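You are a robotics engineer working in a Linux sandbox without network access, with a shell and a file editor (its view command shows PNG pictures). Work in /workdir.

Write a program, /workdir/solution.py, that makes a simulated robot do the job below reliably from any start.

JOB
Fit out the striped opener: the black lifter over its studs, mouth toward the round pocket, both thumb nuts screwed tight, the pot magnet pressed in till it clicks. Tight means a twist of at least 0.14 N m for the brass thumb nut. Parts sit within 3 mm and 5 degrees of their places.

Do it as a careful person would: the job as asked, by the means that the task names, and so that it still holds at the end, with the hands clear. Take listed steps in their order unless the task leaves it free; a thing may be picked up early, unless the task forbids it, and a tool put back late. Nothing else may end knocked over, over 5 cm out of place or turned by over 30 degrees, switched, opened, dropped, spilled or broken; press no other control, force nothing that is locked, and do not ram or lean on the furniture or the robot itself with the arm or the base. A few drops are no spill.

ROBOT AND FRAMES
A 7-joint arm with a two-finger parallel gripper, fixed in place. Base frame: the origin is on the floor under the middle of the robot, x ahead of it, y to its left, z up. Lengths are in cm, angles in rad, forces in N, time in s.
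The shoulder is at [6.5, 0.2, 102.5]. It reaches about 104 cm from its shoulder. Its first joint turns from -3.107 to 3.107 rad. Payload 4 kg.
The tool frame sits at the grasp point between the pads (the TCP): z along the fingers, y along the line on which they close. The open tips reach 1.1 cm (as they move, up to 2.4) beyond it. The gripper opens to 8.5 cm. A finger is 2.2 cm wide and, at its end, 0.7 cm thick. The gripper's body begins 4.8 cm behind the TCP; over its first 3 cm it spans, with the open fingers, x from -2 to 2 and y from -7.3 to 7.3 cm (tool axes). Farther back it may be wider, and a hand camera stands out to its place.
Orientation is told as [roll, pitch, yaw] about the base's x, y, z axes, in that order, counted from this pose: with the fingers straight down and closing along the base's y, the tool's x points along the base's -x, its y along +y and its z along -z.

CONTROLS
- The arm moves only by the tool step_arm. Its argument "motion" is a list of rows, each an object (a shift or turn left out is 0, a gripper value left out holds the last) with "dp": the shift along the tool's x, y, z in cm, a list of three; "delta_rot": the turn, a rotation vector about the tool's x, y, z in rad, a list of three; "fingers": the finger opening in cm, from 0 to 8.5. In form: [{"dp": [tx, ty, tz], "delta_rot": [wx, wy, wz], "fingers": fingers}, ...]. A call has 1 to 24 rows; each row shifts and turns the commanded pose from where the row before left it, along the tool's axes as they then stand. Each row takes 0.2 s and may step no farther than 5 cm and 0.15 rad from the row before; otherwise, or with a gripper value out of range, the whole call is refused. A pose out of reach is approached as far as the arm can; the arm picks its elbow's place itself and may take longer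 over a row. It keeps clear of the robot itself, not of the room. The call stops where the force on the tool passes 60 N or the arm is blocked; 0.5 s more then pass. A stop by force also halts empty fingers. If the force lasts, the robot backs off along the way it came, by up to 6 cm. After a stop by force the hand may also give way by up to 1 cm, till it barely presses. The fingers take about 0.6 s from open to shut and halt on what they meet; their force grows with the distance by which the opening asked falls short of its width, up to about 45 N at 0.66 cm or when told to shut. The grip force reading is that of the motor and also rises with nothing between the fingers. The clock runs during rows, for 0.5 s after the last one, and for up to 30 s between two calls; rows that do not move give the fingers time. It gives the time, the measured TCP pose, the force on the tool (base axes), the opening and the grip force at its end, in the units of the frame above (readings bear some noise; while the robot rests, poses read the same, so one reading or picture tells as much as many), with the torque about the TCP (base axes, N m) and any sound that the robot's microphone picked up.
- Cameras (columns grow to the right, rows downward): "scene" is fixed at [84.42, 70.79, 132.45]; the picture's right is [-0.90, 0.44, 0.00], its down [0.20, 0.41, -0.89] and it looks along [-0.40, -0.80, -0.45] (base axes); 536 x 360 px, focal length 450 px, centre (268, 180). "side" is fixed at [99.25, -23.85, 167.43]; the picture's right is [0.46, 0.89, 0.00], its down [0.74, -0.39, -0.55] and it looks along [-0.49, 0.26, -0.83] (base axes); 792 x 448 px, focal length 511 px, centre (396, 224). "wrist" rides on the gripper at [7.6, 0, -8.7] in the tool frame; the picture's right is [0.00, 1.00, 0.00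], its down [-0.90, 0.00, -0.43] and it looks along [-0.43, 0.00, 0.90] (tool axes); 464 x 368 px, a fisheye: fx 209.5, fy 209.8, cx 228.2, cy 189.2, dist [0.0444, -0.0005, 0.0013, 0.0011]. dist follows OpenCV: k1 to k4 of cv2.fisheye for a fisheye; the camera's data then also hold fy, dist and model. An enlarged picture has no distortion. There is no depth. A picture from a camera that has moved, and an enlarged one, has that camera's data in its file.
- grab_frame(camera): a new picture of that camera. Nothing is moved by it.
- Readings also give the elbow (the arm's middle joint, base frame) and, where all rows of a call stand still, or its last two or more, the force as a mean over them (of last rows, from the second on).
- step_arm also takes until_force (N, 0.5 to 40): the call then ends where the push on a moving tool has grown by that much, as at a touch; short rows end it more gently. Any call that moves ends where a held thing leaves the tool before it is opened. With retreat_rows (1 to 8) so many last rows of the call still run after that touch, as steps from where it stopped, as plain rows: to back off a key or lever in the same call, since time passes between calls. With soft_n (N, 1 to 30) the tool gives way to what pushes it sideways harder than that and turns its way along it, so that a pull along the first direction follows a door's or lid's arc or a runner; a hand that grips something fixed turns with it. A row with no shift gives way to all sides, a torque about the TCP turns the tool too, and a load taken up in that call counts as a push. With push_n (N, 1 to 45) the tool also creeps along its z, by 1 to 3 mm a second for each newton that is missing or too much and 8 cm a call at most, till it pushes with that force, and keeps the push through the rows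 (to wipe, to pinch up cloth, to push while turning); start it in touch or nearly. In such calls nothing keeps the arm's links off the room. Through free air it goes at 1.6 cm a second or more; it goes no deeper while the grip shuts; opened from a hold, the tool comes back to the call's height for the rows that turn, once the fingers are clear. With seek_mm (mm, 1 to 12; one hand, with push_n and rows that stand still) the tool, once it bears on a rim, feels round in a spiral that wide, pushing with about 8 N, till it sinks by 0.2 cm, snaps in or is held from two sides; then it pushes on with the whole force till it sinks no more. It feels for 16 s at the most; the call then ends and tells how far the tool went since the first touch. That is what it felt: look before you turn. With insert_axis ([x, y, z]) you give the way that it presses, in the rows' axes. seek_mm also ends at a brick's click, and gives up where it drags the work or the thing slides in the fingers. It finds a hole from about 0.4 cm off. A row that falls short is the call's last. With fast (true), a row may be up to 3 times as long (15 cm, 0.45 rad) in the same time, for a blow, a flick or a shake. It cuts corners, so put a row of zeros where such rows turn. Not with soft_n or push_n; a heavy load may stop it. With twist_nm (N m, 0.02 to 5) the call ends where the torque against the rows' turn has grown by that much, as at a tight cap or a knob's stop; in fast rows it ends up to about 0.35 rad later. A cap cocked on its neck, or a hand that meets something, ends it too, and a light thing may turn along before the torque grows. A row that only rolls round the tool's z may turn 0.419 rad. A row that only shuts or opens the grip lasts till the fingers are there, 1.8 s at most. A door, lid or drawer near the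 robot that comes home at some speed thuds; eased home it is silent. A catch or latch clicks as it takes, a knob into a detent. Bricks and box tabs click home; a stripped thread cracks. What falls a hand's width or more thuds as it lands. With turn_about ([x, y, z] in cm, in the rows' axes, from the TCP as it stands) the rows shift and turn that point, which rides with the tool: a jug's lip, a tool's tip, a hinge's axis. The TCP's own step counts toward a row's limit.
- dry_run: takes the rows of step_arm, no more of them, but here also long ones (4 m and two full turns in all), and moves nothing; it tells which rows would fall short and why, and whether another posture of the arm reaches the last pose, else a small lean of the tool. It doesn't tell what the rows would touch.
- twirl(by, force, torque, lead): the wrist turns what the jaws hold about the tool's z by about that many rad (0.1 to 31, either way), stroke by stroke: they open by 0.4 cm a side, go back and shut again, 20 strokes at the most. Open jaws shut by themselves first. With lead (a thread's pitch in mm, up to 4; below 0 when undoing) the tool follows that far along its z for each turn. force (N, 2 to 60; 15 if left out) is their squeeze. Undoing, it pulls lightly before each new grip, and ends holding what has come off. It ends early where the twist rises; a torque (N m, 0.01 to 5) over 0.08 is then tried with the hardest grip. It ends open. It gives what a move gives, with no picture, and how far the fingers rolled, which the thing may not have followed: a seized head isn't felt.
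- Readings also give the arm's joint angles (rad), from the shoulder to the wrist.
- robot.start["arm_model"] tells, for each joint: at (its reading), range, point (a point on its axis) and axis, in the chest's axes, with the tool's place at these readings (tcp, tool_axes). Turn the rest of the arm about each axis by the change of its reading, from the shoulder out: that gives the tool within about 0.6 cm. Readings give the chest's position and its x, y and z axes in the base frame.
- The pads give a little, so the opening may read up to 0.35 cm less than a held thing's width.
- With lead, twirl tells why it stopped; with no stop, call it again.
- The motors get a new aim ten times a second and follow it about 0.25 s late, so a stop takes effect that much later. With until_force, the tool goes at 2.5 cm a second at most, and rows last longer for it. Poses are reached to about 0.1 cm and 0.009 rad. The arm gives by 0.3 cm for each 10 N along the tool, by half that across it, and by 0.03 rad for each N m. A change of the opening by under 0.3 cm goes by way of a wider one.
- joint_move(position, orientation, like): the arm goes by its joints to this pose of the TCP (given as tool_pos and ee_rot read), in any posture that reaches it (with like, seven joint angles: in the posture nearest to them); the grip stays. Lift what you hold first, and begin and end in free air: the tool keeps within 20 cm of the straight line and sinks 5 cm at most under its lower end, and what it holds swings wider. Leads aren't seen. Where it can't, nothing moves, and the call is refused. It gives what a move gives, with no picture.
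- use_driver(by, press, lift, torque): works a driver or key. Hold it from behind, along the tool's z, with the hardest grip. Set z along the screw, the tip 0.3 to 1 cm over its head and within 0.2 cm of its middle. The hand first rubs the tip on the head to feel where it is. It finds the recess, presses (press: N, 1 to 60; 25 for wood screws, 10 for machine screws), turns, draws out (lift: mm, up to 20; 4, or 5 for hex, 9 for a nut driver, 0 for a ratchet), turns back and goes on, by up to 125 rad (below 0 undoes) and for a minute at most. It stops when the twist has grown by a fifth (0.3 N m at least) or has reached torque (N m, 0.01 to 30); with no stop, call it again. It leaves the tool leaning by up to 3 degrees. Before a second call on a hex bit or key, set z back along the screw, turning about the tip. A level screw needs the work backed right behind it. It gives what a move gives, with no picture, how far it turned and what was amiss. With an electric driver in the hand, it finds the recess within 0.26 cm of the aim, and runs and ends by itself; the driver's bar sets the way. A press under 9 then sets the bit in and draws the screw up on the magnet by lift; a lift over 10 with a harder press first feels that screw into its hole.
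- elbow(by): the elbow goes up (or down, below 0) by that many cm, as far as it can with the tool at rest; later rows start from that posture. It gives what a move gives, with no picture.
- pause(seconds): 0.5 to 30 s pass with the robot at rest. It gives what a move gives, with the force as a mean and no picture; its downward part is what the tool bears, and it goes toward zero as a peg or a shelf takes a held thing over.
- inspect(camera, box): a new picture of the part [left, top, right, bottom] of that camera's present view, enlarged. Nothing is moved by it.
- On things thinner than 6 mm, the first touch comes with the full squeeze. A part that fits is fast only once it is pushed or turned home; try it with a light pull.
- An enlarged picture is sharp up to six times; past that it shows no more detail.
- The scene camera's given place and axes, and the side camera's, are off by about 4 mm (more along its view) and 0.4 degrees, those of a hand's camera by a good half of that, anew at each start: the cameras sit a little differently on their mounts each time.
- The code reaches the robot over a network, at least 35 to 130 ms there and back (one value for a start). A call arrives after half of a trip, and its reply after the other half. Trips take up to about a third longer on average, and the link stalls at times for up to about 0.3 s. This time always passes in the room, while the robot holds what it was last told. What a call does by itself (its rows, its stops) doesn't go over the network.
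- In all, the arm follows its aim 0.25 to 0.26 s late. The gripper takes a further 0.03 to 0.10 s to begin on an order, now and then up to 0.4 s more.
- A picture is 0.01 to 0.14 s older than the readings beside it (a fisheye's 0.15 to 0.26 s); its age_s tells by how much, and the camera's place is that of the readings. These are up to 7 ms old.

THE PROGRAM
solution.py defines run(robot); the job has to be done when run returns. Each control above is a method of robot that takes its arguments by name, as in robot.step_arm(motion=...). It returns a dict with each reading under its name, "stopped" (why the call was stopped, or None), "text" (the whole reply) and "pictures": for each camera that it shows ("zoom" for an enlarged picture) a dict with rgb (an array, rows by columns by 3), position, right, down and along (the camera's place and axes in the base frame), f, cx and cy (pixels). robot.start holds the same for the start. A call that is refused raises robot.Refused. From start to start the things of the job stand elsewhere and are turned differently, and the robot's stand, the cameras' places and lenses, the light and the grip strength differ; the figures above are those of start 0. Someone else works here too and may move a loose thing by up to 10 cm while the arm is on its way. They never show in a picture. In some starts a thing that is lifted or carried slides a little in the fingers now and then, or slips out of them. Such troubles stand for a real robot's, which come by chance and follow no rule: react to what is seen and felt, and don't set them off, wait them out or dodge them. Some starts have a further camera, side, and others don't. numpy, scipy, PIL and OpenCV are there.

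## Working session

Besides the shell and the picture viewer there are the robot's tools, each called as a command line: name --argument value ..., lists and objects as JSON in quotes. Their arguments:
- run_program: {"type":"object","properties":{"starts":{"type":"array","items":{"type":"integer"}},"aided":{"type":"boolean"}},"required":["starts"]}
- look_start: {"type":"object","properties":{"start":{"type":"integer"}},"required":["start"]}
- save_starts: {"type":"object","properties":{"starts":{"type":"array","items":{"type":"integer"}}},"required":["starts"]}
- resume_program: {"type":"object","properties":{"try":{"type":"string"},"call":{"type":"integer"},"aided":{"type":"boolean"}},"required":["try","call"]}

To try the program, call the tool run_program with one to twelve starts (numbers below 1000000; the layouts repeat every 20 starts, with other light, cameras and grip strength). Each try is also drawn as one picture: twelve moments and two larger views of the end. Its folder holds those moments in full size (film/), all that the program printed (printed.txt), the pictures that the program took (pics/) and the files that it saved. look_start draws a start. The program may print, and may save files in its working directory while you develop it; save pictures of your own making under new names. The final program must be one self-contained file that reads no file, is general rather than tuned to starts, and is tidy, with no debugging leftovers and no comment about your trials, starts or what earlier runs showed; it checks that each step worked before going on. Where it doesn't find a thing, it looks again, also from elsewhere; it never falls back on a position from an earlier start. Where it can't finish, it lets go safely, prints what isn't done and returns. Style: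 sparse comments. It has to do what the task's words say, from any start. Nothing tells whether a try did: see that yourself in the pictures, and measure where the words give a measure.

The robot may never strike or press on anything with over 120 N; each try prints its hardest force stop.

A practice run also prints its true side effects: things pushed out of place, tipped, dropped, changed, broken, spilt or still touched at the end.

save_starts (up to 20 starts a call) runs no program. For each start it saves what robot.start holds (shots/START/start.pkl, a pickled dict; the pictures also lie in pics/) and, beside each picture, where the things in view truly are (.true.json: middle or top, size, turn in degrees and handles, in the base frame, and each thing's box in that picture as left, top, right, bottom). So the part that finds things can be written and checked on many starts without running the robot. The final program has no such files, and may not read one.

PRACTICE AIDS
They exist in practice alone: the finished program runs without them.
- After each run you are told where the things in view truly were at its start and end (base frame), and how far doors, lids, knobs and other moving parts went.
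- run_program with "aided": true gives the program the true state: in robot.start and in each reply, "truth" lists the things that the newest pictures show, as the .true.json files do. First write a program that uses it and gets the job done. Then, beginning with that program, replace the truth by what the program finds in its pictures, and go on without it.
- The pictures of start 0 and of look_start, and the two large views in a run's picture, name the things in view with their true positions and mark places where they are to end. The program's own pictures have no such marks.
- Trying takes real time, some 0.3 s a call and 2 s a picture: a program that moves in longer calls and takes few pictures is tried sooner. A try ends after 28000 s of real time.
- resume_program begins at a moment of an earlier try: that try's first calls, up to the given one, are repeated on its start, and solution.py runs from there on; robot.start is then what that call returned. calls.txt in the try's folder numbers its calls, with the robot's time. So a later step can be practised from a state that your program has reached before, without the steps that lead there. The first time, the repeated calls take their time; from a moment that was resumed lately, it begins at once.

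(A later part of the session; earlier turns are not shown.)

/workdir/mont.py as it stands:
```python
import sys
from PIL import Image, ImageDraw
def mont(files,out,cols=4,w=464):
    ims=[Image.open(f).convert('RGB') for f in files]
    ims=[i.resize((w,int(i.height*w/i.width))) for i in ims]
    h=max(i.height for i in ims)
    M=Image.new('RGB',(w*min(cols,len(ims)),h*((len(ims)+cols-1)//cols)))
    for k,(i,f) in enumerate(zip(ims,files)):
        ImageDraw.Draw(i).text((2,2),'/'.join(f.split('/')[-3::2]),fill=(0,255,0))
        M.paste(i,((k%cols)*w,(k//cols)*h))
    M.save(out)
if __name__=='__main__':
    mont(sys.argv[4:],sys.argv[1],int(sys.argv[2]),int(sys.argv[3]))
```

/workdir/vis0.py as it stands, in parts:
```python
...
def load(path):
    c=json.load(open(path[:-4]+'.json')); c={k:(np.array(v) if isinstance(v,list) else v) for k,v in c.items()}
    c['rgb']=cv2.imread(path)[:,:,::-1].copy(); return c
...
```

run_program --starts '[0]'

```text
start 0: the program ran to its end; ended at 143 s after 65 calls; force stops 0; side effects: none; picture: runs/004_start0/film.png
truly, at the start (base frame, cm): black lifter middle [66.6, -23.4, 84.1], turned -117.0 degrees; brass thumb nut middle [62.5, 16.1, 83.8], turned 11.0 degrees; brass thumb nut middle [62.4, 27.3, 83.8], turned 14.0 degrees; pot magnet middle [72.7, 16.7, 83.6], turned 153.0 degrees; striped opener middle [64.5, -1.5, 85.9], turned -90.0 degrees
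truly, at the end (base frame, cm): black lifter middle [66.6, -23.4, 84.1], turned -117.0 degrees; brass thumb nut middle [62.5, 16.1, 83.8], turned 11.0 degrees; brass thumb nut middle [62.4, 27.3, 83.8], turned 14.0 degrees; pot magnet middle [72.7, 16.7, 83.6], turned 153.0 degrees; striped opener middle [64.5, -1.5, 85.9], turned -90.0 degrees; straight bit middle [85.8, 14.3, 83.4], turned -6.0 degrees; orbital sander middle [92.5, -4.3, 90.3], turned -90.0 degrees; sander pad middle [92.5, -0.5, 83.7], turned to -0.0 degrees (shut 0.0, open 360.0); sander switch middle [91.8, 3.7, 94.3], slid to 0.0 (shut 0.0, open 1.4); battery pack middle [92.5, -8.9, 93.5], turned -90.0 degrees; hand brush middle [88.2, -23.1, 86.9], turned -90.0 degrees; router switch middle [97.0, 15.0, 88.7], turned to -0.0 degrees (shut 0.0, open 30.0)
truly, parts that move: sander switch slides from 0 (shut) to 14 (open) mm: 0 at the start, 0 to 0 on the way, 0 at the end; sander pad turns from 0 (shut) to 360 (open) degrees: -0 at the start, -0 to -0 on the way, -0 at the end; home key slides from 0 (shut) to 3 (open) mm: -0 at the start, -0 to -0 on the way, -0 at the end; router switch turns from 0 (shut) to 30 (open) degrees: -0 at the start, -0 to -0 on the way, -0 at the end; bit change key slides from 0 (shut) to 3 (open) mm: -0 at the start, -0 to -0 on the way, -0 at the end; jog forward key slides from 0 (shut) to 3 (open) mm: -0 at the start, -0 to -0 on the way, -0 at the end; bit height handwheel turns from 0 (shut) to 360 (open) degrees: -0 at the start, -0 to -0 on the way, -0 at the end
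15 -0.17]
   corr [ 0.01 -0.02  0.02] cmd err [ 0.09  0.13 -0.14]
   corr [ 0.01 -0.03  0.01] cmd err [ 0.1   0.1  -0.13]
   corr [ 0.01 -0.03  0.01] cmd err [ 0.11  0.07 -0.12]
   corr [-0.12 -0.03 -0.03] cmd err [-0.01  0.04 -0.14]
   corr [ 0.   -0.03  0.08] cmd err [-0.    0.01 -0.06]
   down 2 {} [-0.04 -0.12 -0.76] cmd err [-0.04 -0.11 -0.02] 24.5
   down 8 {} [ 0.1   0.12 -0.86] cmd err [ 0.06  0.01 -0.08] 26.7
   down 20 {} [-0.01  0.04 -0.7 ] cmd err [0.05 0.05 0.02] 31.2
   down 8 {'until_force': 5} [ 0.06  0.   -0.77] cmd err [0.11 0.05 0.05] 33.4
coarse [-0.12 -0.07 -0.17]
   corr [ 0.06 -0.03  0.13] cmd err [-0.01 -0.07  0.03]
   corr [ 0.12  0.09 -0.  ] cmd err [ 0.08  0.04 -0.03]
   corr [0.   0.03 0.11] cmd err [0.04 0.03 0.08]
   corr [-0.04  0.04 -0.03] cmd err [-0.    0.06  0.01]
   corr [ 0.07 -0.13  0.01] cmd err [ 0.08 -0.08  0.03]
   down 2 {} [ 0.    0.02 -0.81] cmd err [ 0.08 -0.06  0.02] 42.8
   down 8 {} [ 0.01  0.09 -0.88] cmd err [ 0.09  0.03 -0.06] 45.0
   down 20 {} [-0.04 -0.01 -0.67] cmd err [0.05 0.02 0.07] 49.6
   down 8 {'until_force': 5} [ 0.03  0.04 -0.91] cmd err [ 0.08  0.06 -0.04] 51.8
coarse [ 0.07  0.03 -0.08]
   corr [-0.08 -0.04  0.05] cmd err [-0.01 -0.   -0.02]
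   corr [ 0.14 -0.04 -0.07] cmd err [ 0.13 -0.04 -0.09]
   corr [-0.02  0.09  0.05] cmd err [ 0.11  0.06 -0.04]
   corr [ 0.03 -0.04  0.03] cmd err [ 0.14  0.02 -0.  ]
   corr [-0.02 -0.15  0.04] cmd err [ 0.12 -0.12  0.04]
   down 2 {} [ 0.02  0.14 -0.83] cmd err [0.14 0.02 0.01] 61.1
   down 8 {} [-0.11  0.04 -0.82] cmd err [ 0.03  0.06 -0.01] 63.3
   down 20 {} [ 0.09  0.   -0.8 ] cmd err [ 0.12  0.06 -0.01] 67.9
   down 8 {'until_force': 5} [ 0.03  0.03 -0.77] cmd err [0.15 0.09 0.02] 70.1
3 [8, 0, 0] [ 0.18 -0.02 -0.19]
3 [-8, 0, 0] [ 0.25  0.24 -0.08]
3 [0, 8, 0] [ 0.06  0.03 -0.15]
3 [0, -8, 0] [ 0.03  0.38 -0.08]
3 [0, 0, 8] [ 0.19  0.29 -0.24]
3 [0, 0, -8] [-0.07  0.19 -0.08]
6 [8, 0, 0] [0.18 0.19 0.07]
6 [-8, 0, 0] [ 0.22 -0.07  0.  ]
6 [0, 8, 0] [ 0.08 -0.05 -0.16]
6 [0, -8, 0] [ 0.08 -0.02 -0.08]
6 [0, 0, 8] [0.12 0.14 0.18]
6 [0, 0, -8] [ 0.12  0.07 -0.12]
12 [8, 0, 0] [0.01 0.14 0.03]
12 [-8, 0, 0] [ 0.15 -0.05 -0.04]
12 [0, 8, 0] [ 0.18  0.07 -0.01]
12 [0, -8, 0] [-0.    0.1   0.04]
12 [0, 0, 8] [ 0.06 -0.05  0.13]
12 [0, 0, -8] [ 0.09 -0.01  0.07]
24 [8, 0, 0] [ 0.07 -0.05 -0.02]
24 [-8, 0, 0] [0.25 0.01 0.08]
24 [0, 8, 0] [ 0.08 -0.01  0.08]
24 [0, -8, 0] [0.21 0.12 0.07]
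24 [0, 0, 8] [0.11 0.08 0.01]
24 [0, 0, -8] [ 0.02 -0.02  0.01]
```

```bash
cd /workdir; head -45 runs/004_start0/printed.txt
```

```text
[0.24 0.14 0.03]
coarse [0.08 0.03 0.06]
   corr [-0.    0.05 -0.01] cmd err [0.05 0.07 0.03]
   corr [ 0.02 -0.07 -0.04] cmd err [ 0.06 -0.02 -0.  ]
   corr [ 0.01 -0.06 -0.04] cmd err [ 0.07 -0.05 -0.02]
   corr [-0.02  0.09 -0.05] cmd err [ 0.04  0.06 -0.05]
   corr [ 0.05 -0.06  0.01] cmd err [ 0.1  -0.03 -0.02]
   down 2 {} [-0.08  0.08 -0.79] cmd err [ 0.02  0.05 -0.01] 9.1
   down 8 {} [ 0.08 -0.08 -0.81] cmd err [ 0.1  -0.03 -0.02] 11.3
   down 20 {} [-0.04 -0.02 -0.77] cmd err [ 0.06 -0.05  0.01] 15.9
   down 8 {'until_force': 5} [-0.01  0.12 -0.71] cmd err [0.05 0.07 0.1 ] 18.1
coarse [ 0.08  0.15 -0.17]
   corr [ 0.01 -0.02  0.02] cmd err [ 0.09  0.13 -0.14]
   corr [ 0.01 -0.03  0.01] cmd err [ 0.1   0.1  -0.13]
   corr [ 0.01 -0.03  0.01] cmd err [ 0.11  0.07 -0.12]
   corr [-0.12 -0.03 -0.03] cmd err [-0.01  0.04 -0.14]
   corr [ 0.   -0.03  0.08] cmd err [-0.    0.01 -0.06]
   down 2 {} [-0.04 -0.12 -0.76] cmd err [-0.04 -0.11 -0.02] 24.5
   down 8 {} [ 0.1   0.12 -0.86] cmd err [ 0.06  0.01 -0.08] 26.7
   down 20 {} [-0.01  0.04 -0.7 ] cmd err [0.05 0.05 0.02] 31.2
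   down 8 {'until_force': 5} [ 0.06  0.   -0.77] cmd err [0.11 0.05 0.05] 33.4
coarse [-0.12 -0.07 -0.17]
   corr [ 0.06 -0.03  0.13] cmd err [-0.01 -0.07  0.03]
   corr [ 0.12  0.09 -0.  ] cmd err [ 0.08  0.04 -0.03]
   corr [0.   0.03 0.11] cmd err [0.04 0.03 0.08]
   corr [-0.04  0.04 -0.03] cmd err [-0.    0.06  0.01]
   corr [ 0.07 -0.13  0.01] cmd err [ 0.08 -0.08  0.03]
   down 2 {} [ 0.    0.02 -0.81] cmd err [ 0.08 -0.06  0.02] 42.8
   down 8 {} [ 0.01  0.09 -0.88] cmd err [ 0.09  0.03 -0.06] 45.0
   down 20 {} [-0.04 -0.01 -0.67] cmd err [0.05 0.02 0.07] 49.6
   down 8 {'until_force': 5} [ 0.03  0.04 -0.91] cmd err [ 0.08  0.06 -0.04] 51.8
coarse [ 0.07  0.03 -0.08]
   corr [-0.08 -0.04  0.05] cmd err [-0.01 -0.   -0.02]
   corr [ 0.14 -0.04 -0.07] cmd err [ 0.13 -0.04 -0.09]
   corr [-0.02  0.09  0.05] cmd err [ 0.11  0.06 -0.04]
   corr [ 0.03 -0.04  0.03] cmd err [ 0.14  0.02 -0.  ]
   corr [-0.02 -0.15  0.04] cmd err [ 0.12 -0.12  0.04]
   down 2 {} [ 0.02  0.14 -0.83] cmd err [0.14 0.02 0.01] 61.1
   down 8 {} [-0.11  0.04 -0.82] cmd err [ 0.03  0.06 -0.01] 63.3
   down 20 {} [ 0.09  0.   -0.8 ] cmd err [ 0.12  0.06 -0.01] 67.9
   down 8 {'until_force': 5} [ 0.03  0.03 -0.77] cmd err [0.15 0.09 0.02] 70.1
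3 [8, 0, 0] [ 0.18 -0.02 -0.19]
3 [-8, 0, 0] [ 0.25  0.24 -0.08]
3 [0, 8, 0] [ 0.06  0.03 -0.15]
3 [0, -8, 0] [ 0.03  0.38 -0.08]
```

```bash
cd /workdir; cat > lib1.py <<'EOF'
import numpy as np, cv2, pickle, json
from scipy.spatial.transform import Rotation as Rot
np.set_printoptions(precision=2,suppress=True,linewidth=200)
R0=np.diag([-1.,1,-1])
def rmat(e): return Rot.from_euler('xyz',e).as_matrix()@R0
def down(yaw): return rmat([0,0,yaw])
class Arm:
    def __init__(s,robot):
        s.r=robot; s.take(robot.start,True)
    def take(s,r,sync=False,tag=None):
        s.last=r; s.pos=np.array(r['tool_pos'],float); s.rot=rmat(r['ee_rot'])
        if sync or r['stopped']: s.p=s.pos.copy(); s.R=s.rot.copy()
        if tag:
            extra=[l for l in r['text'].split('\n') if l.split(':')[0] not in ('t','tool_pos','ee_rot','ft_force','torque','width','finger_force','joint angles','elbow','chest position','chest axes',"joints allow a turn about the tool's z of")]
            print(tag,r['t'],r['tool_pos'],r['ee_rot'],'F',r['ft_force'],'T',r['torque'],'w',r['width'],r['finger_force'],'j7',r['joint angles'][6],r['stopped'],extra)
        return r
    def go(s,p,R=None,step=3,rs=0.14,fingers=None,tag=None,still=0,**k):
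        if R is None:R=s.R
        p=np.array(p,float)
        rv=Rot.from_matrix(s.R.T@R).as_rotvec()
        n=max(1,int(np.ceil(max(np.linalg.norm(p-s.p)/step,np.linalg.norm(rv)/rs))))
        rows=[];Rc=s.R
        for i in range(n):
            row={'dp':(Rc.T@(p-s.p)/n).tolist(),'delta_rot':(rv/n).tolist()}
            if fingers is not None: row['fingers']=fingers
            rows.append(row); Rc=Rc@Rot.from_rotvec(rv/n).as_matrix()
        rows+=[{}]*still
        s.p,s.R=p,R
        for i in range(0,len(rows),24):
            s.take(s.r.step_arm(motion=rows[i:i+24],**k),tag=tag)
            if s.last['stopped']: break
        return s.last
    def settle(s,p,R=None,tol=0.05,n=6):
        p=np.array(p,float)
        s.go(p,R,step=1.5)
        for i in range(n):
            e=p-s.pos
            if np.hypot(*e[:2])<tol and abs(e[2])<0.1: break
            s.go(s.p+0.6*e)
    def grip(s,w,tag=None):
        return s.take(s.r.step_arm(motion=[{'fingers':w}]),tag=tag)
def snap(robot,box=(128,130,328,330)): robot.inspect(camera='wrist',box=list(box))
EOF
cat > body.py <<'EOF'
def run(robot):
    a=Arm(robot)
    o=np.array([64.5,-1.5]); yaw=np.radians(-117)
    L=np.array([66.6,-23.4])-np.array([np.cos(yaw),np.sin(yaw)])
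    a.go([*L,100],down(yaw),fingers=5.5)
    a.go([*L,90]); a.settle([*L,86.1]); snap(robot)
    a.grip(0,'grip'); snap(robot)
    a.go([*L,91.5],tag='lift',still=3); snap(robot)
    S=o+[0,-3.5]
    a.go([*S,92],down(-np.pi/2)); a.settle([*S,91.0]); snap(robot)
    a.take(robot.pause(seconds=.5),tag='above')
    for z in (90.6,90.2,89.8,89.4,89.0,88.6):
        a.go([a.p[0],a.p[1],z],step=0.1,until_force=5,tag='down',still=2)
        if a.last['stopped']:break
    snap(robot)
    if a.pos[2]>89.6: 
        a.take(robot.step_arm(motion=[{}]*4,push_n=10,seek_mm=4),True,tag='seek'); snap(robot)
    a.grip(5,'open'); a.go([*S,94]); snap(robot)
    N=np.array([62.4,27.3])
    a.go([*N,94],down(-1.5),fingers=4); a.go([*N,89]); a.settle([*N,85.9]); snap(robot)
    a.grip(0,'grip'); snap(robot)
    a.go([*N,93],tag='lift',still=3); snap(robot)
    S1=o+[-5,-3.5]
    a.go([*S1,93],down(0)); a.settle([*S1,90.9]); snap(robot)
    a.go([a.p[0],a.p[1],89.3],step=0.1,until_force=4,tag='down'); snap(robot)
EOF
cat lib1.py body.py > solution.py
```

```text
(no output)
```

run_program --starts '[0]' --aided true

```text
start 0: the program ran to its end; ended at 59 s after 54 calls; force stops 0; side effects: none; picture: runs/005_start0/film.png
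truly, at the start (base frame, cm): black lifter middle [66.6, -23.4, 84.1], turned -117.0 degrees; brass thumb nut middle [62.5, 16.1, 83.8], turned 11.0 degrees; brass thumb nut middle [62.4, 27.3, 83.8], turned 14.0 degrees; pot magnet middle [72.7, 16.7, 83.6], turned 153.0 degrees; striped opener middle [64.5, -1.5, 85.9], turned -90.0 degrees
truly, at the end (base frame, cm): black lifter middle [73.3, -29.6, 84.1], turned -118.0 degrees; brass thumb nut middle [62.5, 16.1, 83.8], turned 11.0 degrees; brass thumb nut middle [62.4, 27.3, 83.8], turned 14.0 degrees; pot magnet middle [72.7, 16.7, 83.6], turned 153.0 degrees; striped opener middle [64.5, -1.5, 85.9], turned -90.0 degrees; straight bit middle [85.8, 14.3, 83.4], turned -6.0 degrees; orbital sander middle [92.5, -4.3, 90.3], turned -90.0 degrees; battery pack middle [92.5, -8.9, 93.5], turned -90.0 degrees; sander switch middle [91.8, 3.7, 94.3], slid to 0.0 (shut 0.0, open 1.4); sander pad middle [92.5, -0.5, 83.7], turned to -0.0 degrees (shut 0.0, open 360.0); hand brush middle [88.2, -23.1, 86.9], turned -90.0 degrees; router switch middle [97.0, 15.0, 88.7], turned to -0.0 degrees (shut 0.0, open 30.0)
truly, parts that move: home key slides from 0 (shut) to 3 (open) mm: -0 at the start, -0 to -0 on the way, -0 at the end; bit change key slides from 0 (shut) to 3 (open) mm: -0 at the start, -0 to -0 on the way, -0 at the end; sander switch slides from 0 (shut) to 14 (open) mm: 0 at the start, 0 to 0 on the way, 0 at the end; jog forward key slides from 0 (shut) to 3 (open) mm: -0 at the start, -0 to -0 on the way, -0 at the end; sander pad turns from 0 (shut) to 360 (open) degrees: -0 at the start, -0 to -0 on the way, -0 at the end; router switch turns from 0 (shut) to 30 (open) degrees: -0 at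 the start, -0 to -0 on the way, -0 at the end; bit height handwheel turns from 0 (shut) to 360 (open) degrees: -0 at the start, -0 to -0 on the way, -0 at the end
grip 8.4 [67.03, -22.51, 86.12] [0.0, 0.002, -2.041] F [-0.2, -0.1, -0.5] T [0.02, 0.01, -0.02] w 0.0 33.3 j7 1.126 None ['mean force: [-0.03, 0.35, -0.12]']
lift 10.1 [67.05, -22.48, 91.33] [0.0, 0.002, -2.041] F [0.1, 0.0, -0.5] T [-0.01, 0.0, 0.0] w 0.0 33.5 j7 1.166 None ['mean force: [-0.01, -0.09, 0.92]']
above 18.7 [64.6, -4.95, 90.97] [-0.003, -0.002, -1.571] F [1.0, -0.6, 0.7] T [0.01, 0.0, 0.04] w 0.0 33.8 j7 1.22 None ['mean force: [0.18, 0.02, 0.12]']
down 20.7 [64.56, -5.06, 90.57] [-0.003, -0.002, -1.571] F [0.6, 0.0, -0.1] T [-0.02, -0.01, 0.0] w 0.0 33.4 j7 1.218 None ['mean force: [0.12, -0.04, -0.13]']
down 22.5 [64.54, -5.07, 90.07] [-0.003, -0.002, -1.571] F [-0.2, 0.1, 0.0] T [-0.04, 0.02, 0.0] w 0.0 33.1 j7 1.213 None ['mean force: [-0.19, -0.17, 0.05]']
down 24.5 [64.59, -5.07, 89.76] [-0.003, -0.002, -1.571] F [0.0, 0.5, -0.3] T [0.0, -0.01, -0.04] w 0.0 33.5 j7 1.211 None ['mean force: [0.03, -0.13, -0.07]']
down 26.3 [64.45, -5.0, 89.39] [-0.003, -0.002, -1.571] F [-0.4, 0.9, -0.9] T [-0.01, 0.01, 0.01] w 0.0 33.5 j7 1.204 None ['mean force: [-0.12, -0.07, 0.01]']
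down 28.3 [64.45, -5.01, 88.96] [-0.003, -0.002, -1.571] F [0.3, -0.5, 0.0] T [-0.01, 0.01, 0.02] w 0.0 33.4 j7 1.201 None ['mean force: [0.32, -0.02, -0.04]']
down 30.3 [64.52, -5.04, 88.61] [-0.003, -0.002, -1.571] F [-0.8, 0.0, -0.9] T [-0.01, 0.01, 0.01] w 0.0 32.6 j7 1.199 None ['mean force: [-0.33, -0.27, 0.04]']
open 31.6 [64.52, -5.04, 88.61] [-0.003, -0.002, -1.571] F [0.3, -0.4, -0.3] T [0.0, -0.02, 0.02] w 5.08 0.0 j7 1.199 None ['mean force: [0.11, -0.22, -0.11]']
grip 43.8 [62.63, 25.07, 85.89] [0.005, 0.008, -1.513] F [-0.7, 0.0, 0.0] T [0.0, 0.0, -0.02] w 0.0 29.6 j7 0.604 None ['mean force: [0.07, 0.03, -0.06]']
lift 46.1 [62.91, 15.43, 93.23] [0.005, 0.008, -1.513] F [0.2, -0.3, 0.1] T [0.04, -0.02, 0.02] w 0.0 29.9 j7 0.726 None ['mean force: [-0.43, -0.14, 0.41]']
down 58.4 [59.58, -5.03, 89.91] [0.009, -0.007, -0.014] F [0.2, 0.3, 1.2] T [0.01, 0.01, -0.01] w 0.0 30.2 j7 2.393 stopped in row 13: the force on the tool changed by as much as was asked; the commanded pose now lies on the row's line, as far along as the tool got ["stopped in row 13: the force on the tool changed by as much as was asked; the commanded pose now lies on the row's line, as far along as the tool got"]
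```

```bash
cd /workdir; head -8 runs/005_start0/printed.txt;  python3 mont.py pics/a.png 4 464 runs/005_start0/pics/*zoom.png; tail -3 runs/005_start0/calls.txt
```

```text
grip 8.4 [67.03, -22.51, 86.12] [0.0, 0.002, -2.041] F [-0.2, -0.1, -0.5] T [0.02, 0.01, -0.02] w 0.0 33.3 j7 1.126 None ['mean force: [-0.03, 0.35, -0.12]']
lift 10.1 [67.05, -22.48, 91.33] [0.0, 0.002, -2.041] F [0.1, 0.0, -0.5] T [-0.01, 0.0, 0.0] w 0.0 33.5 j7 1.166 None ['mean force: [-0.01, -0.09, 0.92]']
above 18.7 [64.6, -4.95, 90.97] [-0.003, -0.002, -1.571] F [1.0, -0.6, 0.7] T [0.01, 0.0, 0.04] w 0.0 33.8 j7 1.22 None ['mean force: [0.18, 0.02, 0.12]']
down 20.7 [64.56, -5.06, 90.57] [-0.003, -0.002, -1.571] F [0.6, 0.0, -0.1] T [-0.02, -0.01, 0.0] w 0.0 33.4 j7 1.218 None ['mean force: [0.12, -0.04, -0.13]']
down 22.5 [64.54, -5.07, 90.07] [-0.003, -0.002, -1.571] F [-0.2, 0.1, 0.0] T [-0.04, 0.02, 0.0] w 0.0 33.1 j7 1.213 None ['mean force: [-0.19, -0.17, 0.05]']
down 24.5 [64.59, -5.07, 89.76] [-0.003, -0.002, -1.571] F [0.0, 0.5, -0.3] T [0.0, -0.01, -0.04] w 0.0 33.5 j7 1.211 None ['mean force: [0.03, -0.13, -0.07]']
down 26.3 [64.45, -5.0, 89.39] [-0.003, -0.002, -1.571] F [-0.4, 0.9, -0.9] T [-0.01, 0.01, 0.01] w 0.0 33.5 j7 1.204 None ['mean force: [-0.12, -0.07, 0.01]']
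down 28.3 [64.45, -5.01, 88.96] [-0.003, -0.002, -1.571] F [0.3, -0.5, 0.0] T [-0.01, 0.01, 0.02] w 0.0 33.4 j7 1.201 None ['mean force: [0.32, -0.02, -0.04]']
52 55.2 s inspect
53 58.4 s step_arm
54 58.5 s inspect
```

View /workdir/pics/a.png

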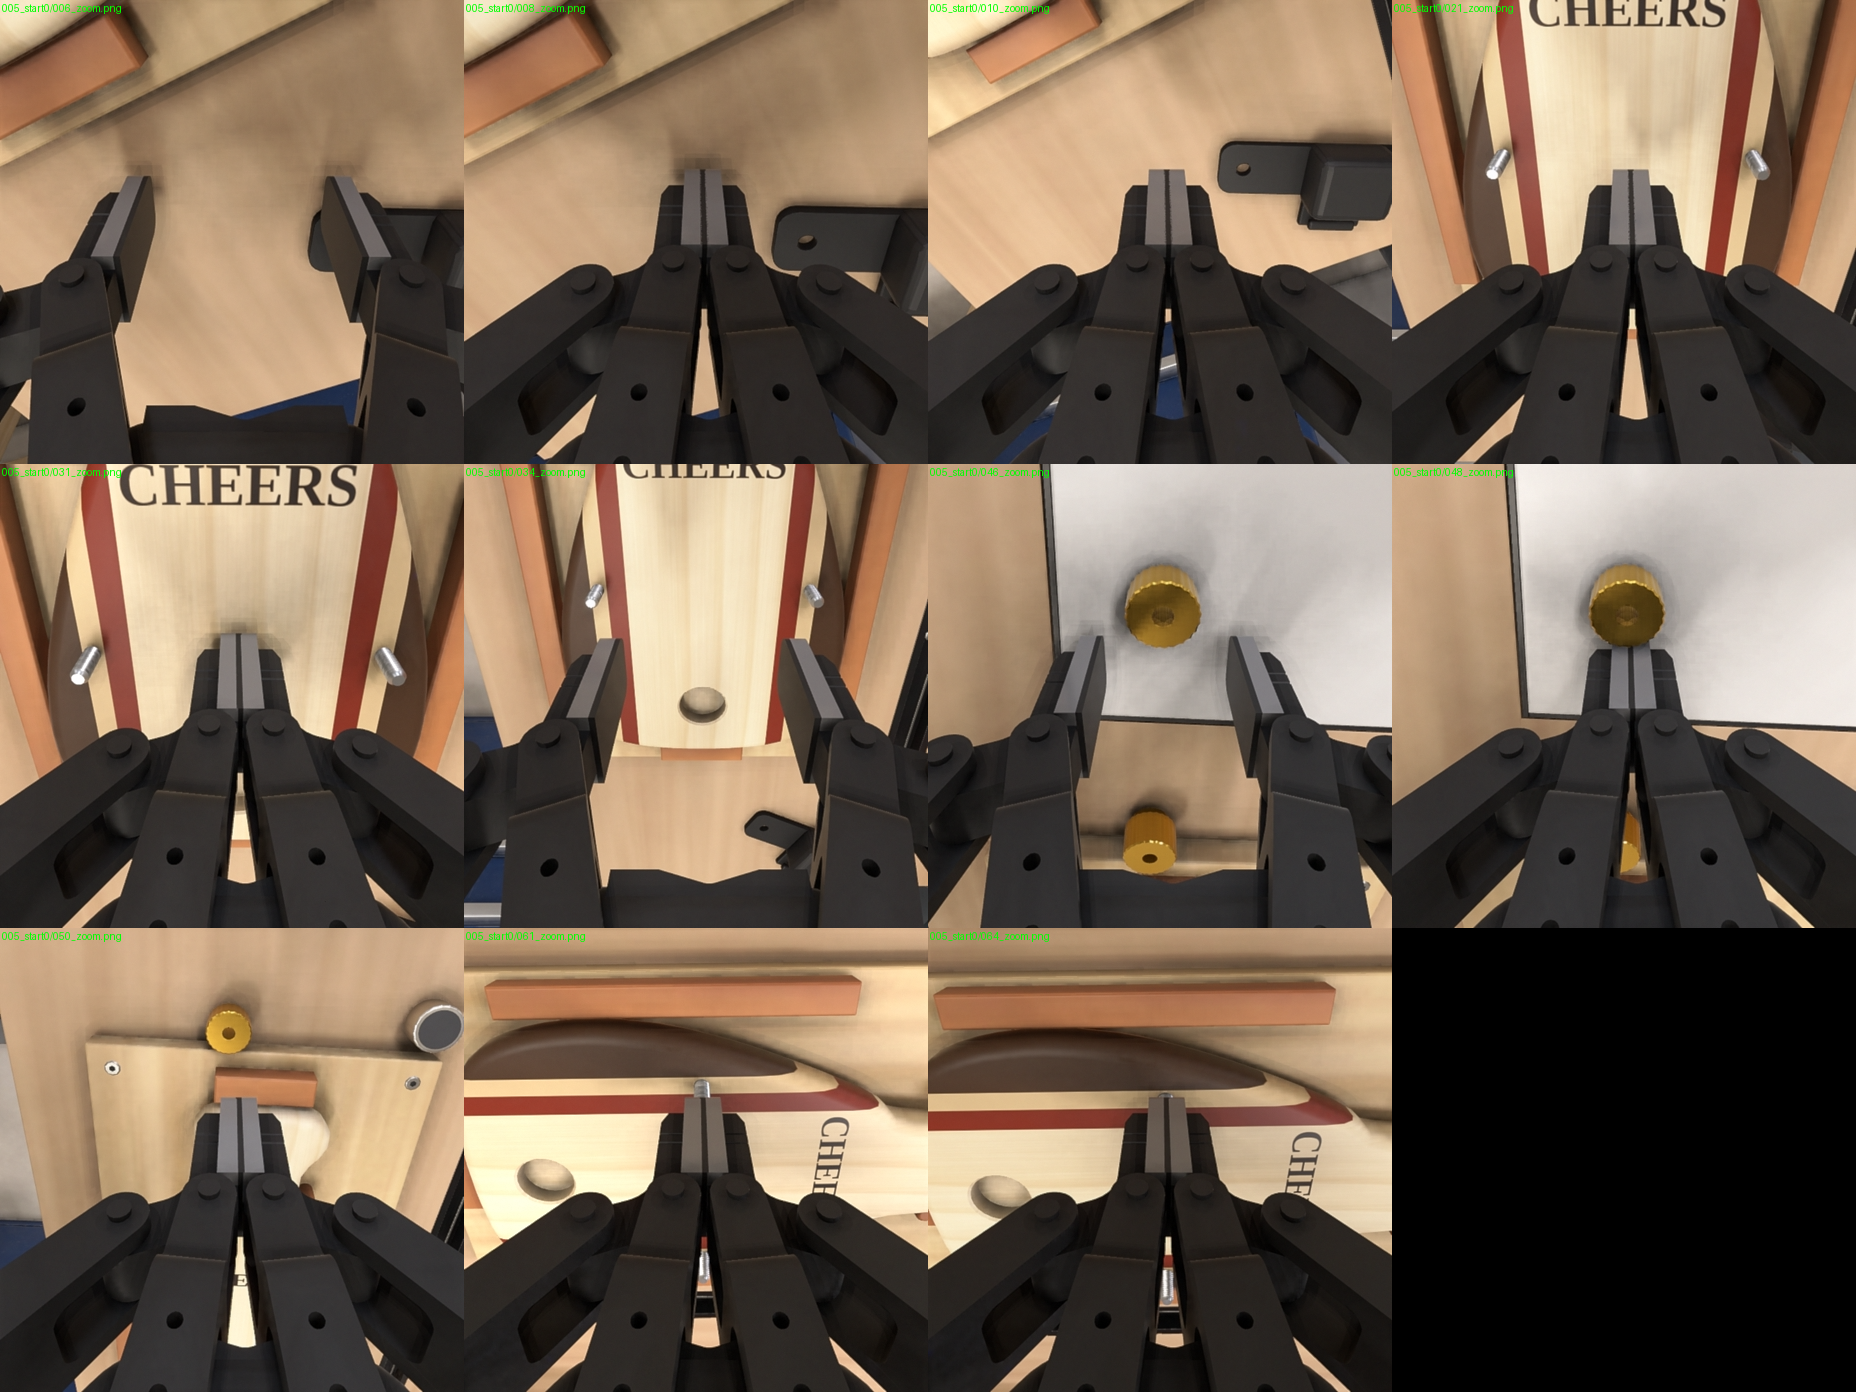

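```bash
cd /workdir; python3 -c "
import pickle
for s in range(20):
    d=pickle.load(open(f'shots/{s}/start.pkl','rb'))
    print(s,d['tool_pos'],d['joint angles'],d['elbow'])
"; sed -n 28,42p runs/005_start0/calls.txt
```

```text
0 [37.65, -0.45, 116.46] [1.894, -0.51, 1.192, 1.497, 0.487, 1.815, 2.519] [13.32, -18.49, 139.42]
1 [29.9, 33.92, 108.73] [0.958, 0.246, 0.005, 1.44, -0.002, 1.456, 2.189] [12.16, 8.32, 143.38]
2 [37.63, 0.57, 116.93] [1.902, -0.475, 1.215, 1.482, 0.457, 1.81, 2.531] [13.21, -17.4, 140.25]
3 [35.84, 11.46, 114.44] [0.253, 0.016, -0.115, 1.529, 0.003, 1.597, 2.773] [6.68, -0.52, 144.75]
4 [38.3, 25.44, 113.76] [0.618, 0.236, -0.063, 1.295, 0.014, 1.611, 2.463] [14.15, 5.21, 143.19]
5 [24.1, 28.87, 116.64] [0.979, 0.068, -0.031, 1.403, 0.002, 1.67, 2.131] [8.0, 1.78, 144.55]
6 [21.39, 30.95, 111.49] [1.093, 0.077, -0.014, 1.559, 0.002, 1.506, 2.035] [8.05, 2.66, 144.15]
7 [22.04, 30.47, 114.4] [1.084, 0.072, 0.002, 1.47, 0.0, 1.6, 2.059] [7.7, 2.39, 144.53]
8 [32.46, 19.0, 118.32] [0.63, 0.035, 0.012, 1.384, 0.0, 1.723, 2.524] [7.48, 0.48, 144.35]
9 [32.86, -18.35, 119.07] [0.024, 0.024, 0.656, 1.375, -0.016, 1.745, -2.512] [7.45, -0.25, 144.77]
10 [37.48, 27.18, 115.13] [0.705, 0.246, -0.005, 1.236, 0.002, 1.66, 2.431] [14.22, 6.4, 143.28]
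11 [27.26, 25.92, 115.57] [0.867, 0.052, -0.014, 1.456, 0.0, 1.635, 2.26] [7.77, 1.27, 144.61]
12 [40.24, 11.99, 113.14] [-0.578, 0.302, -1.244, 1.435, 0.284, 1.606, 2.499] [15.65, -7.34, 142.85]
13 [34.06, 15.96, 114.28] [0.311, 0.026, -0.209, 1.522, 0.005, 1.593, 2.621] [7.03, -0.29, 144.39]
14 [21.79, 30.67, 118.71] [1.154, 0.08, 0.07, 1.323, -0.005, 1.738, 2.058] [7.68, 2.73, 144.22]
15 [36.14, -10.38, 116.75] [-0.192, 0.01, 0.145, 1.461, -0.002, 1.67, -2.805] [6.33, -0.5, 144.64]
16 [45.93, -2.38, 111.04] [0.881, 0.585, 1.682, 1.449, -0.59, 1.735, -2.428] [21.97, 17.59, 137.41]
17 [45.51, 6.66, 110.72] [-0.592, 0.396, -1.141, 1.401, 0.36, 1.569, 2.621] [18.59, -9.24, 141.6]
18 [33.3, 29.2, 109.77] [0.822, 0.208, 0.01, 1.457, -0.002, 1.478, 2.328] [12.41, 5.93, 143.86]
19 [35.75, 28.86, 117.16] [0.77, 0.248, 0.005, 1.168, -0.002, 1.724, 2.379] [13.63, 6.93, 143.33]
28 32.6 s step_arm
29 32.7 s inspect
30 35.7 s step_arm
31 36.7 s step_arm
32 37.9 s step_arm
33 38.7 s step_arm
34 39.5 s step_arm
35 40.3 s step_arm
36 41.1 s step_arm
37 41.9 s step_arm
38 42.7 s step_arm
39 42.8 s inspect
40 43.8 s step_arm
41 43.9 s inspect
42 46.1 s step_arm
```

```bash
cd /workdir; sed -i "s/if sync or r\['stopped'\]:/if sync or r['stopped'] or 'out of reach' in r['text']:/" lib1.py; cat >> lib1.py <<'EOF'
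def truth(robot,name):
    r=robot.grab_frame(camera='wrist')
    return [t for t in r['truth'] if t['name']==name]
def fetch(a,robot,name,c,yaw,z,w):
    for i in range(4):
        a.go([*c,93],down(yaw),fingers=w); a.go([*c,89])
        t=min(truth(robot,name),key=lambda t:np.hypot(*(np.array(t['centre'][:2])-c)))
        n=np.array(t['centre'][:2]); y=yaw
        if name=='black lifter':
            y=np.radians(t['yaw']); n=n-[np.cos(y),np.sin(y)]
        print('seen',name,n)
        if np.hypot(*(n-c))<0.3: break
        c,yaw=n,y
    a.settle([*n,z],down(y)); 
    a.grip(0,'grip'); snap(robot)
    a.go([*n,92],tag='lift',still=3); snap(robot)
EOF
cat > body.py <<'EOF'
def run(robot):
    a=Arm(robot)
    a.take(robot.joint_move(position=[50,0,108],orientation=[0,0,-np.pi/2],like=[0,0.5,0,1.3,0,1.35,1.57]),True,'jm'); print(a.last['joint angles'])
    o=np.array([64.5,-1.5]); yaw=np.radians(-117)
    L=np.array([66.6,-23.4])-np.array([np.cos(yaw),np.sin(yaw)])
    fetch(a,robot,'black lifter',L,yaw,86.1,5.5)
    S=o+[0,-3.5]
    a.go([*S,92],down(-np.pi/2)); a.settle([*S,91.0]); snap(robot)
    a.take(robot.pause(seconds=.5),tag='above')
    for z in (90.6,90.2,89.8,89.4,89.0,88.6):
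        a.go([a.p[0],a.p[1],z],step=0.1,until_force=5,tag='down',still=2)
        if a.last['stopped']:break
    snap(robot)
    if a.pos[2]>89.6: 
        a.take(robot.step_arm(motion=[{}]*4,push_n=10,seek_mm=4),True,tag='seek'); snap(robot)
    a.grip(5,'open'); a.go([*S,94]); snap(robot)
    fetch(a,robot,'brass thumb nut',np.array([62.4,27.3]),-1.57,85.9,4)
    S1=o+[-5,-3.5]
    a.go([*S1,93],down(-1.57)); a.settle([*S1,90.9]); snap(robot)
    a.go([a.p[0],a.p[1],89.3],step=0.1,until_force=4,tag='down'); snap(robot)
EOF
cat lib1.py body.py > solution.py
```

```text
(no output)
```

run_program --starts '[0]' --aided true

```text
start 0: the program ran to its end; ended at 62 s after 56 calls; force stops 0; side effects: thumb nut is still touched; picture: runs/006_start0/film.png
truly, at the start (base frame, cm): black lifter middle [66.6, -23.4, 84.1], turned -117.0 degrees; brass thumb nut middle [62.5, 16.1, 83.8], turned 11.0 degrees; brass thumb nut middle [62.4, 27.3, 83.8], turned 14.0 degrees; pot magnet middle [72.7, 16.7, 83.6], turned 153.0 degrees; striped opener middle [64.5, -1.5, 85.9], turned -90.0 degrees
truly, at the end (base frame, cm): black lifter middle [64.5, -6.0, 87.2], turned -90.0 degrees; brass thumb nut middle [62.5, 16.1, 83.8], turned 11.0 degrees; brass thumb nut middle [59.6, -5.0, 87.9], turned 14.0 degrees; pot magnet middle [72.7, 16.7, 83.6], turned 153.0 degrees; striped opener middle [64.5, -1.5, 85.8], turned -90.0 degrees; straight bit middle [85.8, 14.3, 83.4], turned -6.0 degrees; orbital sander middle [92.5, -4.3, 90.3], turned -90.0 degrees; battery pack middle [92.5, -8.9, 93.5], turned -90.0 degrees; sander switch middle [91.8, 3.7, 94.3], slid to 0.0 (shut 0.0, open 1.4); sander pad middle [92.5, -0.5, 83.7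], turned to -0.0 degrees (shut 0.0, open 360.0); hand brush middle [88.2, -23.1, 86.9], turned -90.0 degrees; router switch middle [97.0, 15.0, 88.7], turned to -0.0 degrees (shut 0.0, open 30.0); bit change key middle [97.2, -28.1, 87.1], slid to -0.0 (shut 0.0, open 0.3)
truly, parts that move: sander switch slides from 0 (shut) to 14 (open) mm: 0 at the start, 0 to 0 on the way, 0 at the end; home key slides from 0 (shut) to 3 (open) mm: -0 at the start, -0 to -0 on the way, -0 at the end; bit change key slides from 0 (shut) to 3 (open) mm: -0 at the start, -0 to -0 on the way, -0 at the end; jog forward key slides from 0 (shut) to 3 (open) mm: -0 at the start, -0 to -0 on the way, -0 at the end; sander pad turns from 0 (shut) to 360 (open) degrees: -0 at the start, -0 to -0 on the way, -0 at the end; router switch turns from 0 (shut) to 30 (open) degrees: -0 at the start, -0 to -0 on the way, -0 at the end
 1.456, 1.532]
seen black lifter [ 67.05 -22.51]
grip 17.2 [66.97, -22.44, 86.17] [-0.002, -0.001, -2.035] F [0.1, -0.1, 1.4] T [-0.05, -0.13, 0.01] w 3.82 45.0 j7 1.466 None ['mean force: [0.19, 0.14, 0.1]']
lift 18.9 [67.07, -22.61, 91.97] [-0.002, -0.001, -2.035] F [0.0, -0.6, -1.6] T [0.0, -0.05, 0.0] w 3.82 44.9 j7 1.466 None ['mean force: [-0.02, 0.29, -0.83]']
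above 26.0 [64.48, -5.04, 90.97] [0.0, 0.003, -1.567] F [-0.3, 0.1, -1.8] T [0.02, -0.01, 0.0] w 3.82 44.6 j7 1.611 None ['mean force: [-0.16, -0.27, -1.37]']
down 28.1 [64.52, -4.95, 90.53] [-0.002, 0.003, -1.567] F [-1.0, 0.2, -1.1] T [-0.02, 0.01, -0.02] w 3.82 45.3 j7 1.609 None ['mean force: [0.07, -0.07, -1.76]']
down 29.9 [64.46, -4.93, 90.14] [0.0, 0.005, -1.569] F [0.7, 3.3, -1.7] T [0.05, -0.01, -0.09] w 3.82 44.7 j7 1.606 None ['mean force: [0.51, 2.34, -0.96]']
down 31.9 [64.49, -4.93, 89.78] [-0.002, 0.005, -1.569] F [0.3, 1.7, -1.0] T [0.04, -0.01, -0.1] w 3.82 44.4 j7 1.606 None ['mean force: [0.12, 1.38, -1.26]']
down 33.7 [64.54, -4.95, 89.33] [-0.002, 0.003, -1.567] F [0.2, 0.1, -0.7] T [0.0, 0.0, -0.02] w 3.82 44.4 j7 1.606 None ['mean force: [-0.49, 1.52, -0.96]']
down 35.4 [64.5, -4.92, 89.27] [0.0, 0.002, -1.567] F [0.9, 0.9, -0.1] T [-0.07, 0.02, -0.04] w 3.82 44.9 j7 1.604 stopped in row 6: the force on the tool changed by as much as was asked; the commanded pose now lies on the row's line, as far along as the tool got ["stopped in row 6: the force on the tool changed by as much as was asked; the commanded pose now lies on the row's line, as far along as the tool got"]
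open 36.5 [64.49, -4.92, 89.27] [0.0, 0.002, -1.567] F [-0.4, 0.6, 0.6] T [0.0, 0.02, 0.01] w 5.02 0.1 j7 1.604 None ['mean force: [0.25, -0.07, 0.08]']
seen brass thumb nut [62.4 27.3]
grip 48.1 [62.4, 27.26, 85.95] [0.0, 0.002, -1.568] F [-0.6, -0.3, -0.5] T [0.01, -0.01, 0.0] w 2.09 45.0 j7 1.061 None ['mean force: [0.01, 0.09, 0.01]']
lift 50.0 [62.4, 27.26, 91.99] [0.0, 0.002, -1.568] F [0.4, -0.6, -0.7] T [-0.01, 0.0, 0.01] w 2.09 44.5 j7 1.068 None ['mean force: [0.24, 0.17, 0.07]']
down 61.7 [59.6, -5.02, 90.03] [0.002, -0.004, -1.574] F [1.8, -0.5, -0.6] T [0.01, -0.06, -0.02] w 2.09 45.0 j7 1.587 stopped in row 12: the force on the tool changed by as much as was asked; the commanded pose now lies on the row's line, as far along as the tool got ["stopped in row 12: the force on the tool changed by as much as was asked; the commanded pose now lies on the row's line, as far along as the tool got"]
```

```bash
cd /workdir; head -7 runs/006_start0/printed.txt;  python3 mont.py pics/a.png 5 370 runs/006_start0/pics/*zoom.png; tail -3 runs/006_start0/calls.txt
```

```text
jm 5.9 [49.97, 0.0, 108.02] [0.0, -0.002, -1.574] F [0.8, 0.8, -0.3] T [-0.02, 0.01, -0.01] w 8.51 0.1 j7 1.532 None []
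[-0.091, 0.312, -0.129, 1.375, 0.042, 1.456, 1.532]
seen black lifter [ 67.05 -22.51]
grip 17.2 [66.97, -22.44, 86.17] [-0.002, -0.001, -2.035] F [0.1, -0.1, 1.4] T [-0.05, -0.13, 0.01] w 3.82 45.0 j7 1.466 None ['mean force: [0.19, 0.14, 0.1]']
lift 18.9 [67.07, -22.61, 91.97] [-0.002, -0.001, -2.035] F [0.0, -0.6, -1.6] T [0.0, -0.05, 0.0] w 3.82 44.9 j7 1.466 None ['mean force: [-0.02, 0.29, -0.83]']
above 26.0 [64.48, -5.04, 90.97] [0.0, 0.003, -1.567] F [-0.3, 0.1, -1.8] T [0.02, -0.01, 0.0] w 3.82 44.6 j7 1.611 None ['mean force: [-0.16, -0.27, -1.37]']
down 28.1 [64.52, -4.95, 90.53] [-0.002, 0.003, -1.567] F [-1.0, 0.2, -1.1] T [-0.02, 0.01, -0.02] w 3.82 45.3 j7 1.609 None ['mean force: [0.07, -0.07, -1.76]']
54 58.7 s inspect
55 61.7 s step_arm
56 61.7 s inspect
```

View /workdir/pics/a.png

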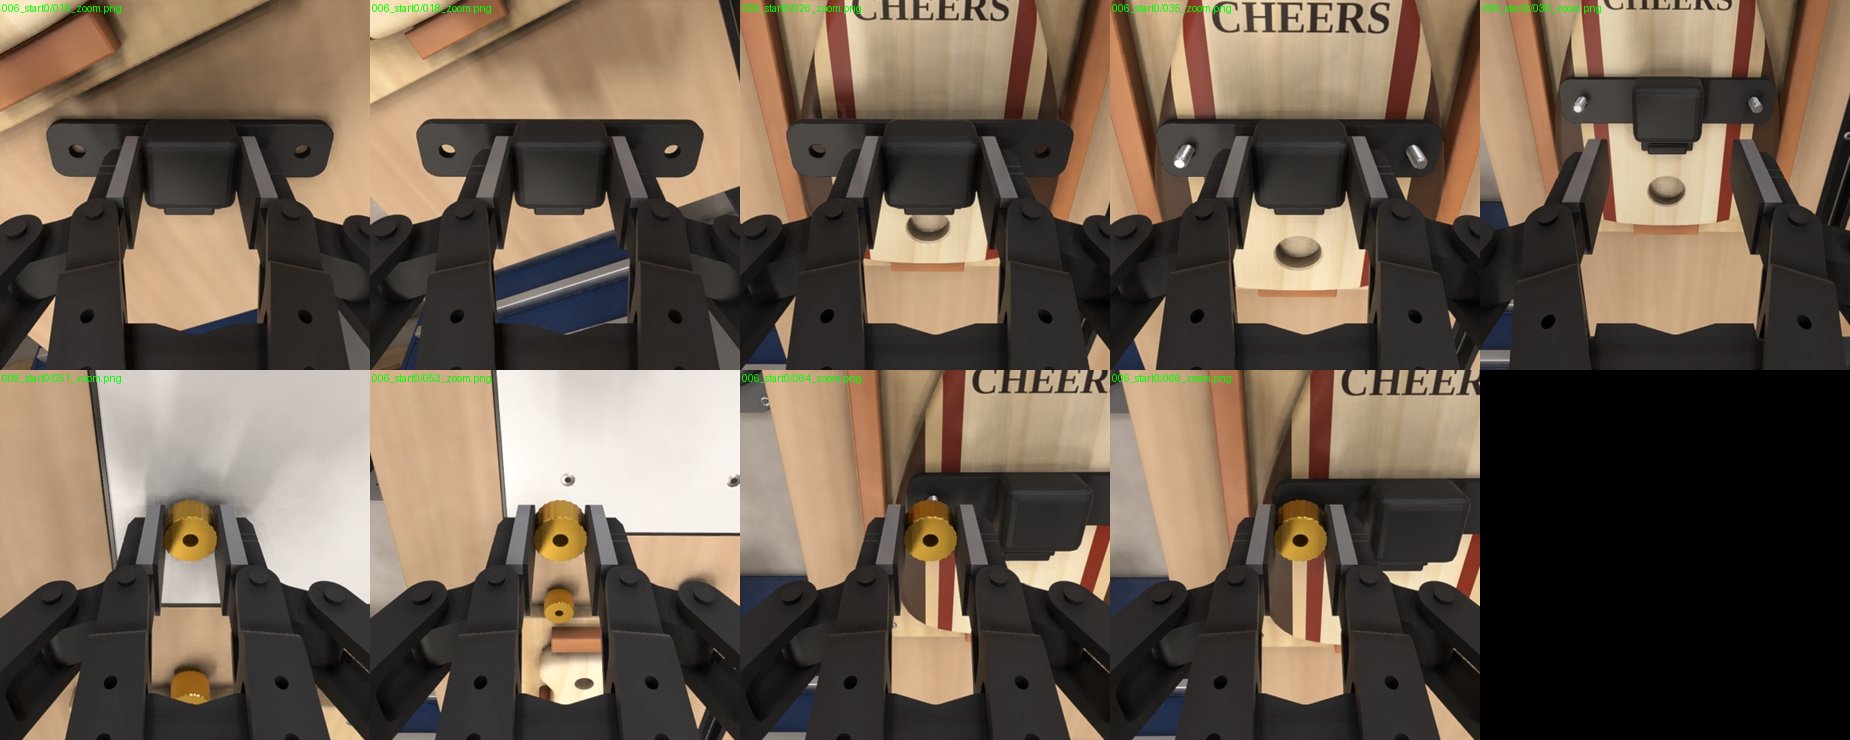

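```bash
cd /workdir; cat > body.py <<'EOF'
def run(robot):
    a=Arm(robot)
    a.take(robot.pause(seconds=.5),tag='start')
    for i in range(8):
        r=a.take(robot.twirl(by=12.5,force=15,torque=0.2,lead=1.0),True,'twirl'); snap(robot,(168,170,288,290))
        print({k:v for k,v in r.items() if k not in ('text','pictures','truth','chest axes','chest position','elbow','joint angles')} if i==0 else '',[t['centre']+[t['yaw']] for t in truth(robot,'brass thumb nut')])
        if r['stopped'] or 'twist' in r['text']: break
    a.go([*a.p[:2],94]); snap(robot)
EOF
cat lib1.py body.py > solution.py
```

```text
(no output)
```

resume_program --try "runs/006_start0" --call 56 --aided true

```text
start 0: the program ran to its end; ended at 252 s after 15 calls; force stops 0; side effects: none; picture: runs/007_start0/film.png
truly, at the start (base frame, cm): black lifter middle [66.6, -23.4, 84.1], turned -117.0 degrees; brass thumb nut middle [62.5, 16.1, 83.8], turned 11.0 degrees; brass thumb nut middle [62.4, 27.3, 83.8], turned 14.0 degrees; pot magnet middle [72.7, 16.7, 83.6], turned 153.0 degrees; striped opener middle [64.5, -1.5, 85.9], turned -90.0 degrees
truly, at the end (base frame, cm): black lifter middle [64.6, -6.0, 87.2], turned -90.0 degrees; brass thumb nut middle [62.5, 16.1, 83.8], turned 11.0 degrees; brass thumb nut middle [59.6, -5.1, 87.3], turned 119.0 degrees; pot magnet middle [72.7, 16.7, 83.6], turned 153.0 degrees; striped opener middle [64.5, -1.6, 85.8], turned -90.0 degrees; battery pack middle [92.5, -8.9, 93.5], turned -90.0 degrees; sander switch middle [91.8, 3.7, 94.3], slid to 0.0 (shut 0.0, open 1.4); orbital sander middle [92.5, -4.3, 90.3], turned -90.0 degrees; straight bit middle [85.8, 14.3, 83.4], turned -6.0 degrees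; sander pad middle [92.5, -0.5, 83.7], turned to -0.0 degrees (shut 0.0, open 360.0); hand brush middle [88.2, -23.1, 86.9], turned -90.0 degrees; router switch middle [97.0, 15.0, 88.7], turned to -0.0 degrees (shut 0.0, open 30.0)
truly, parts that move: sander switch slides from 0 (shut) to 14 (open) mm: 0 at the start, 0 to 0 on the way, 0 at the end; home key slides from 0 (shut) to 3 (open) mm: -0 at the start, -0 to -0 on the way, -0 at the end; bit change key slides from 0 (shut) to 3 (open) mm: -0 at the start, -0 to -0 on the way, -0 at the end; jog forward key slides from 0 (shut) to 3 (open) mm: -0 at the start, -0 to -0 on the way, -0 at the end; sander pad turns from 0 (shut) to 360 (open) degrees: -0 at the start, -0 to -0 on the way, -0 at the end; router switch turns from 0 (shut) to 30 (open) degrees: -0 at the start, -0 to -0 on the way, -0 at the end; bit height handwheel turns from 0 (shut) to 360 (open) degrees: -0 at the start, -0 to -0 on the way, -0 at the end; infeed featherboard knob turns from 0 (shut) to 180 (open) degrees: 0 at the start, 0 to 0 on the way, 0 at the end
start 62.0 [59.53, -4.94, 90.42] [0.0, -0.002, -1.571] F [1.1, -0.9, 1.3] T [-0.01, -0.03, 0.01] w 2.1 45.2 j7 1.602 None ['mean force: [0.1, -0.55, -0.01]']
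twirl 109.5 [59.55, -5.02, 90.08] [0.007, 0.0, 1.628] F [0.5, 0.7, 0.1] T [0.0, 0.0, -0.02] w 3.26 0.0 j7 -1.169 None ['mean force: [0.14, 0.24, 0.13]', 'fingers rolled: 12.497', 'strokes: 5']
{'stopped': None, 't': 109.5, 'tool_pos': [59.55, -5.02, 90.08], 'ee_rot': [0.007, 0.0, 1.628], 'ft_force': [0.5, 0.7, 0.1], 'mean force': [0.14, 0.24, 0.13], 'torque': [0.0, 0.0, -0.02], 'width': 3.26, 'finger_force': 0.0, 'fingers rolled': 12.497, 'strokes': 5} [[62.5, 16.1, 83.8, 11.0], [59.6, -5.0, 87.8, 18.0]]
twirl 166.3 [59.58, -5.01, 89.85] [0.012, -0.001, 1.693] F [0.4, 0.3, -0.4] T [0.01, 0.02, 0.0] w 3.26 0.0 j7 -1.152 None ['mean force: [-0.11, -0.04, 0.17]', 'fingers rolled: 12.497', 'strokes: 6']
 [[62.5, 16.1, 83.8, 11.0], [59.6, -5.0, 87.6, 22.0]]
twirl 223.6 [59.6, -4.99, 89.64] [0.028, 0.012, 1.756] F [0.3, 0.5, -0.1] T [0.0, 0.01, 0.02] w 3.26 0.1 j7 -1.124 None ['mean force: [-0.16, -0.11, 0.24]', 'fingers rolled: 12.497', 'strokes: 6']
 [[62.5, 16.1, 83.8, 11.0], [59.6, -5.0, 87.4, 25.0]]
twirl 251.1 [59.65, -4.93, 89.54] [0.028, 0.023, 1.286] F [-0.5, -0.2, -0.7] T [-0.01, 0.01, -0.02] w 3.26 0.0 j7 -1.534 the twist at the wrist rose to the torque asked for ['mean force: [0.01, 0.06, 0.03]', 'fingers rolled: 4.555', 'strokes: 4', 'stopped: the twist at the wrist rose to the torque asked for']
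 [[62.5, 16.1, 83.8, 11.0], [59.6, -5.1, 87.3, 119.0]]
```

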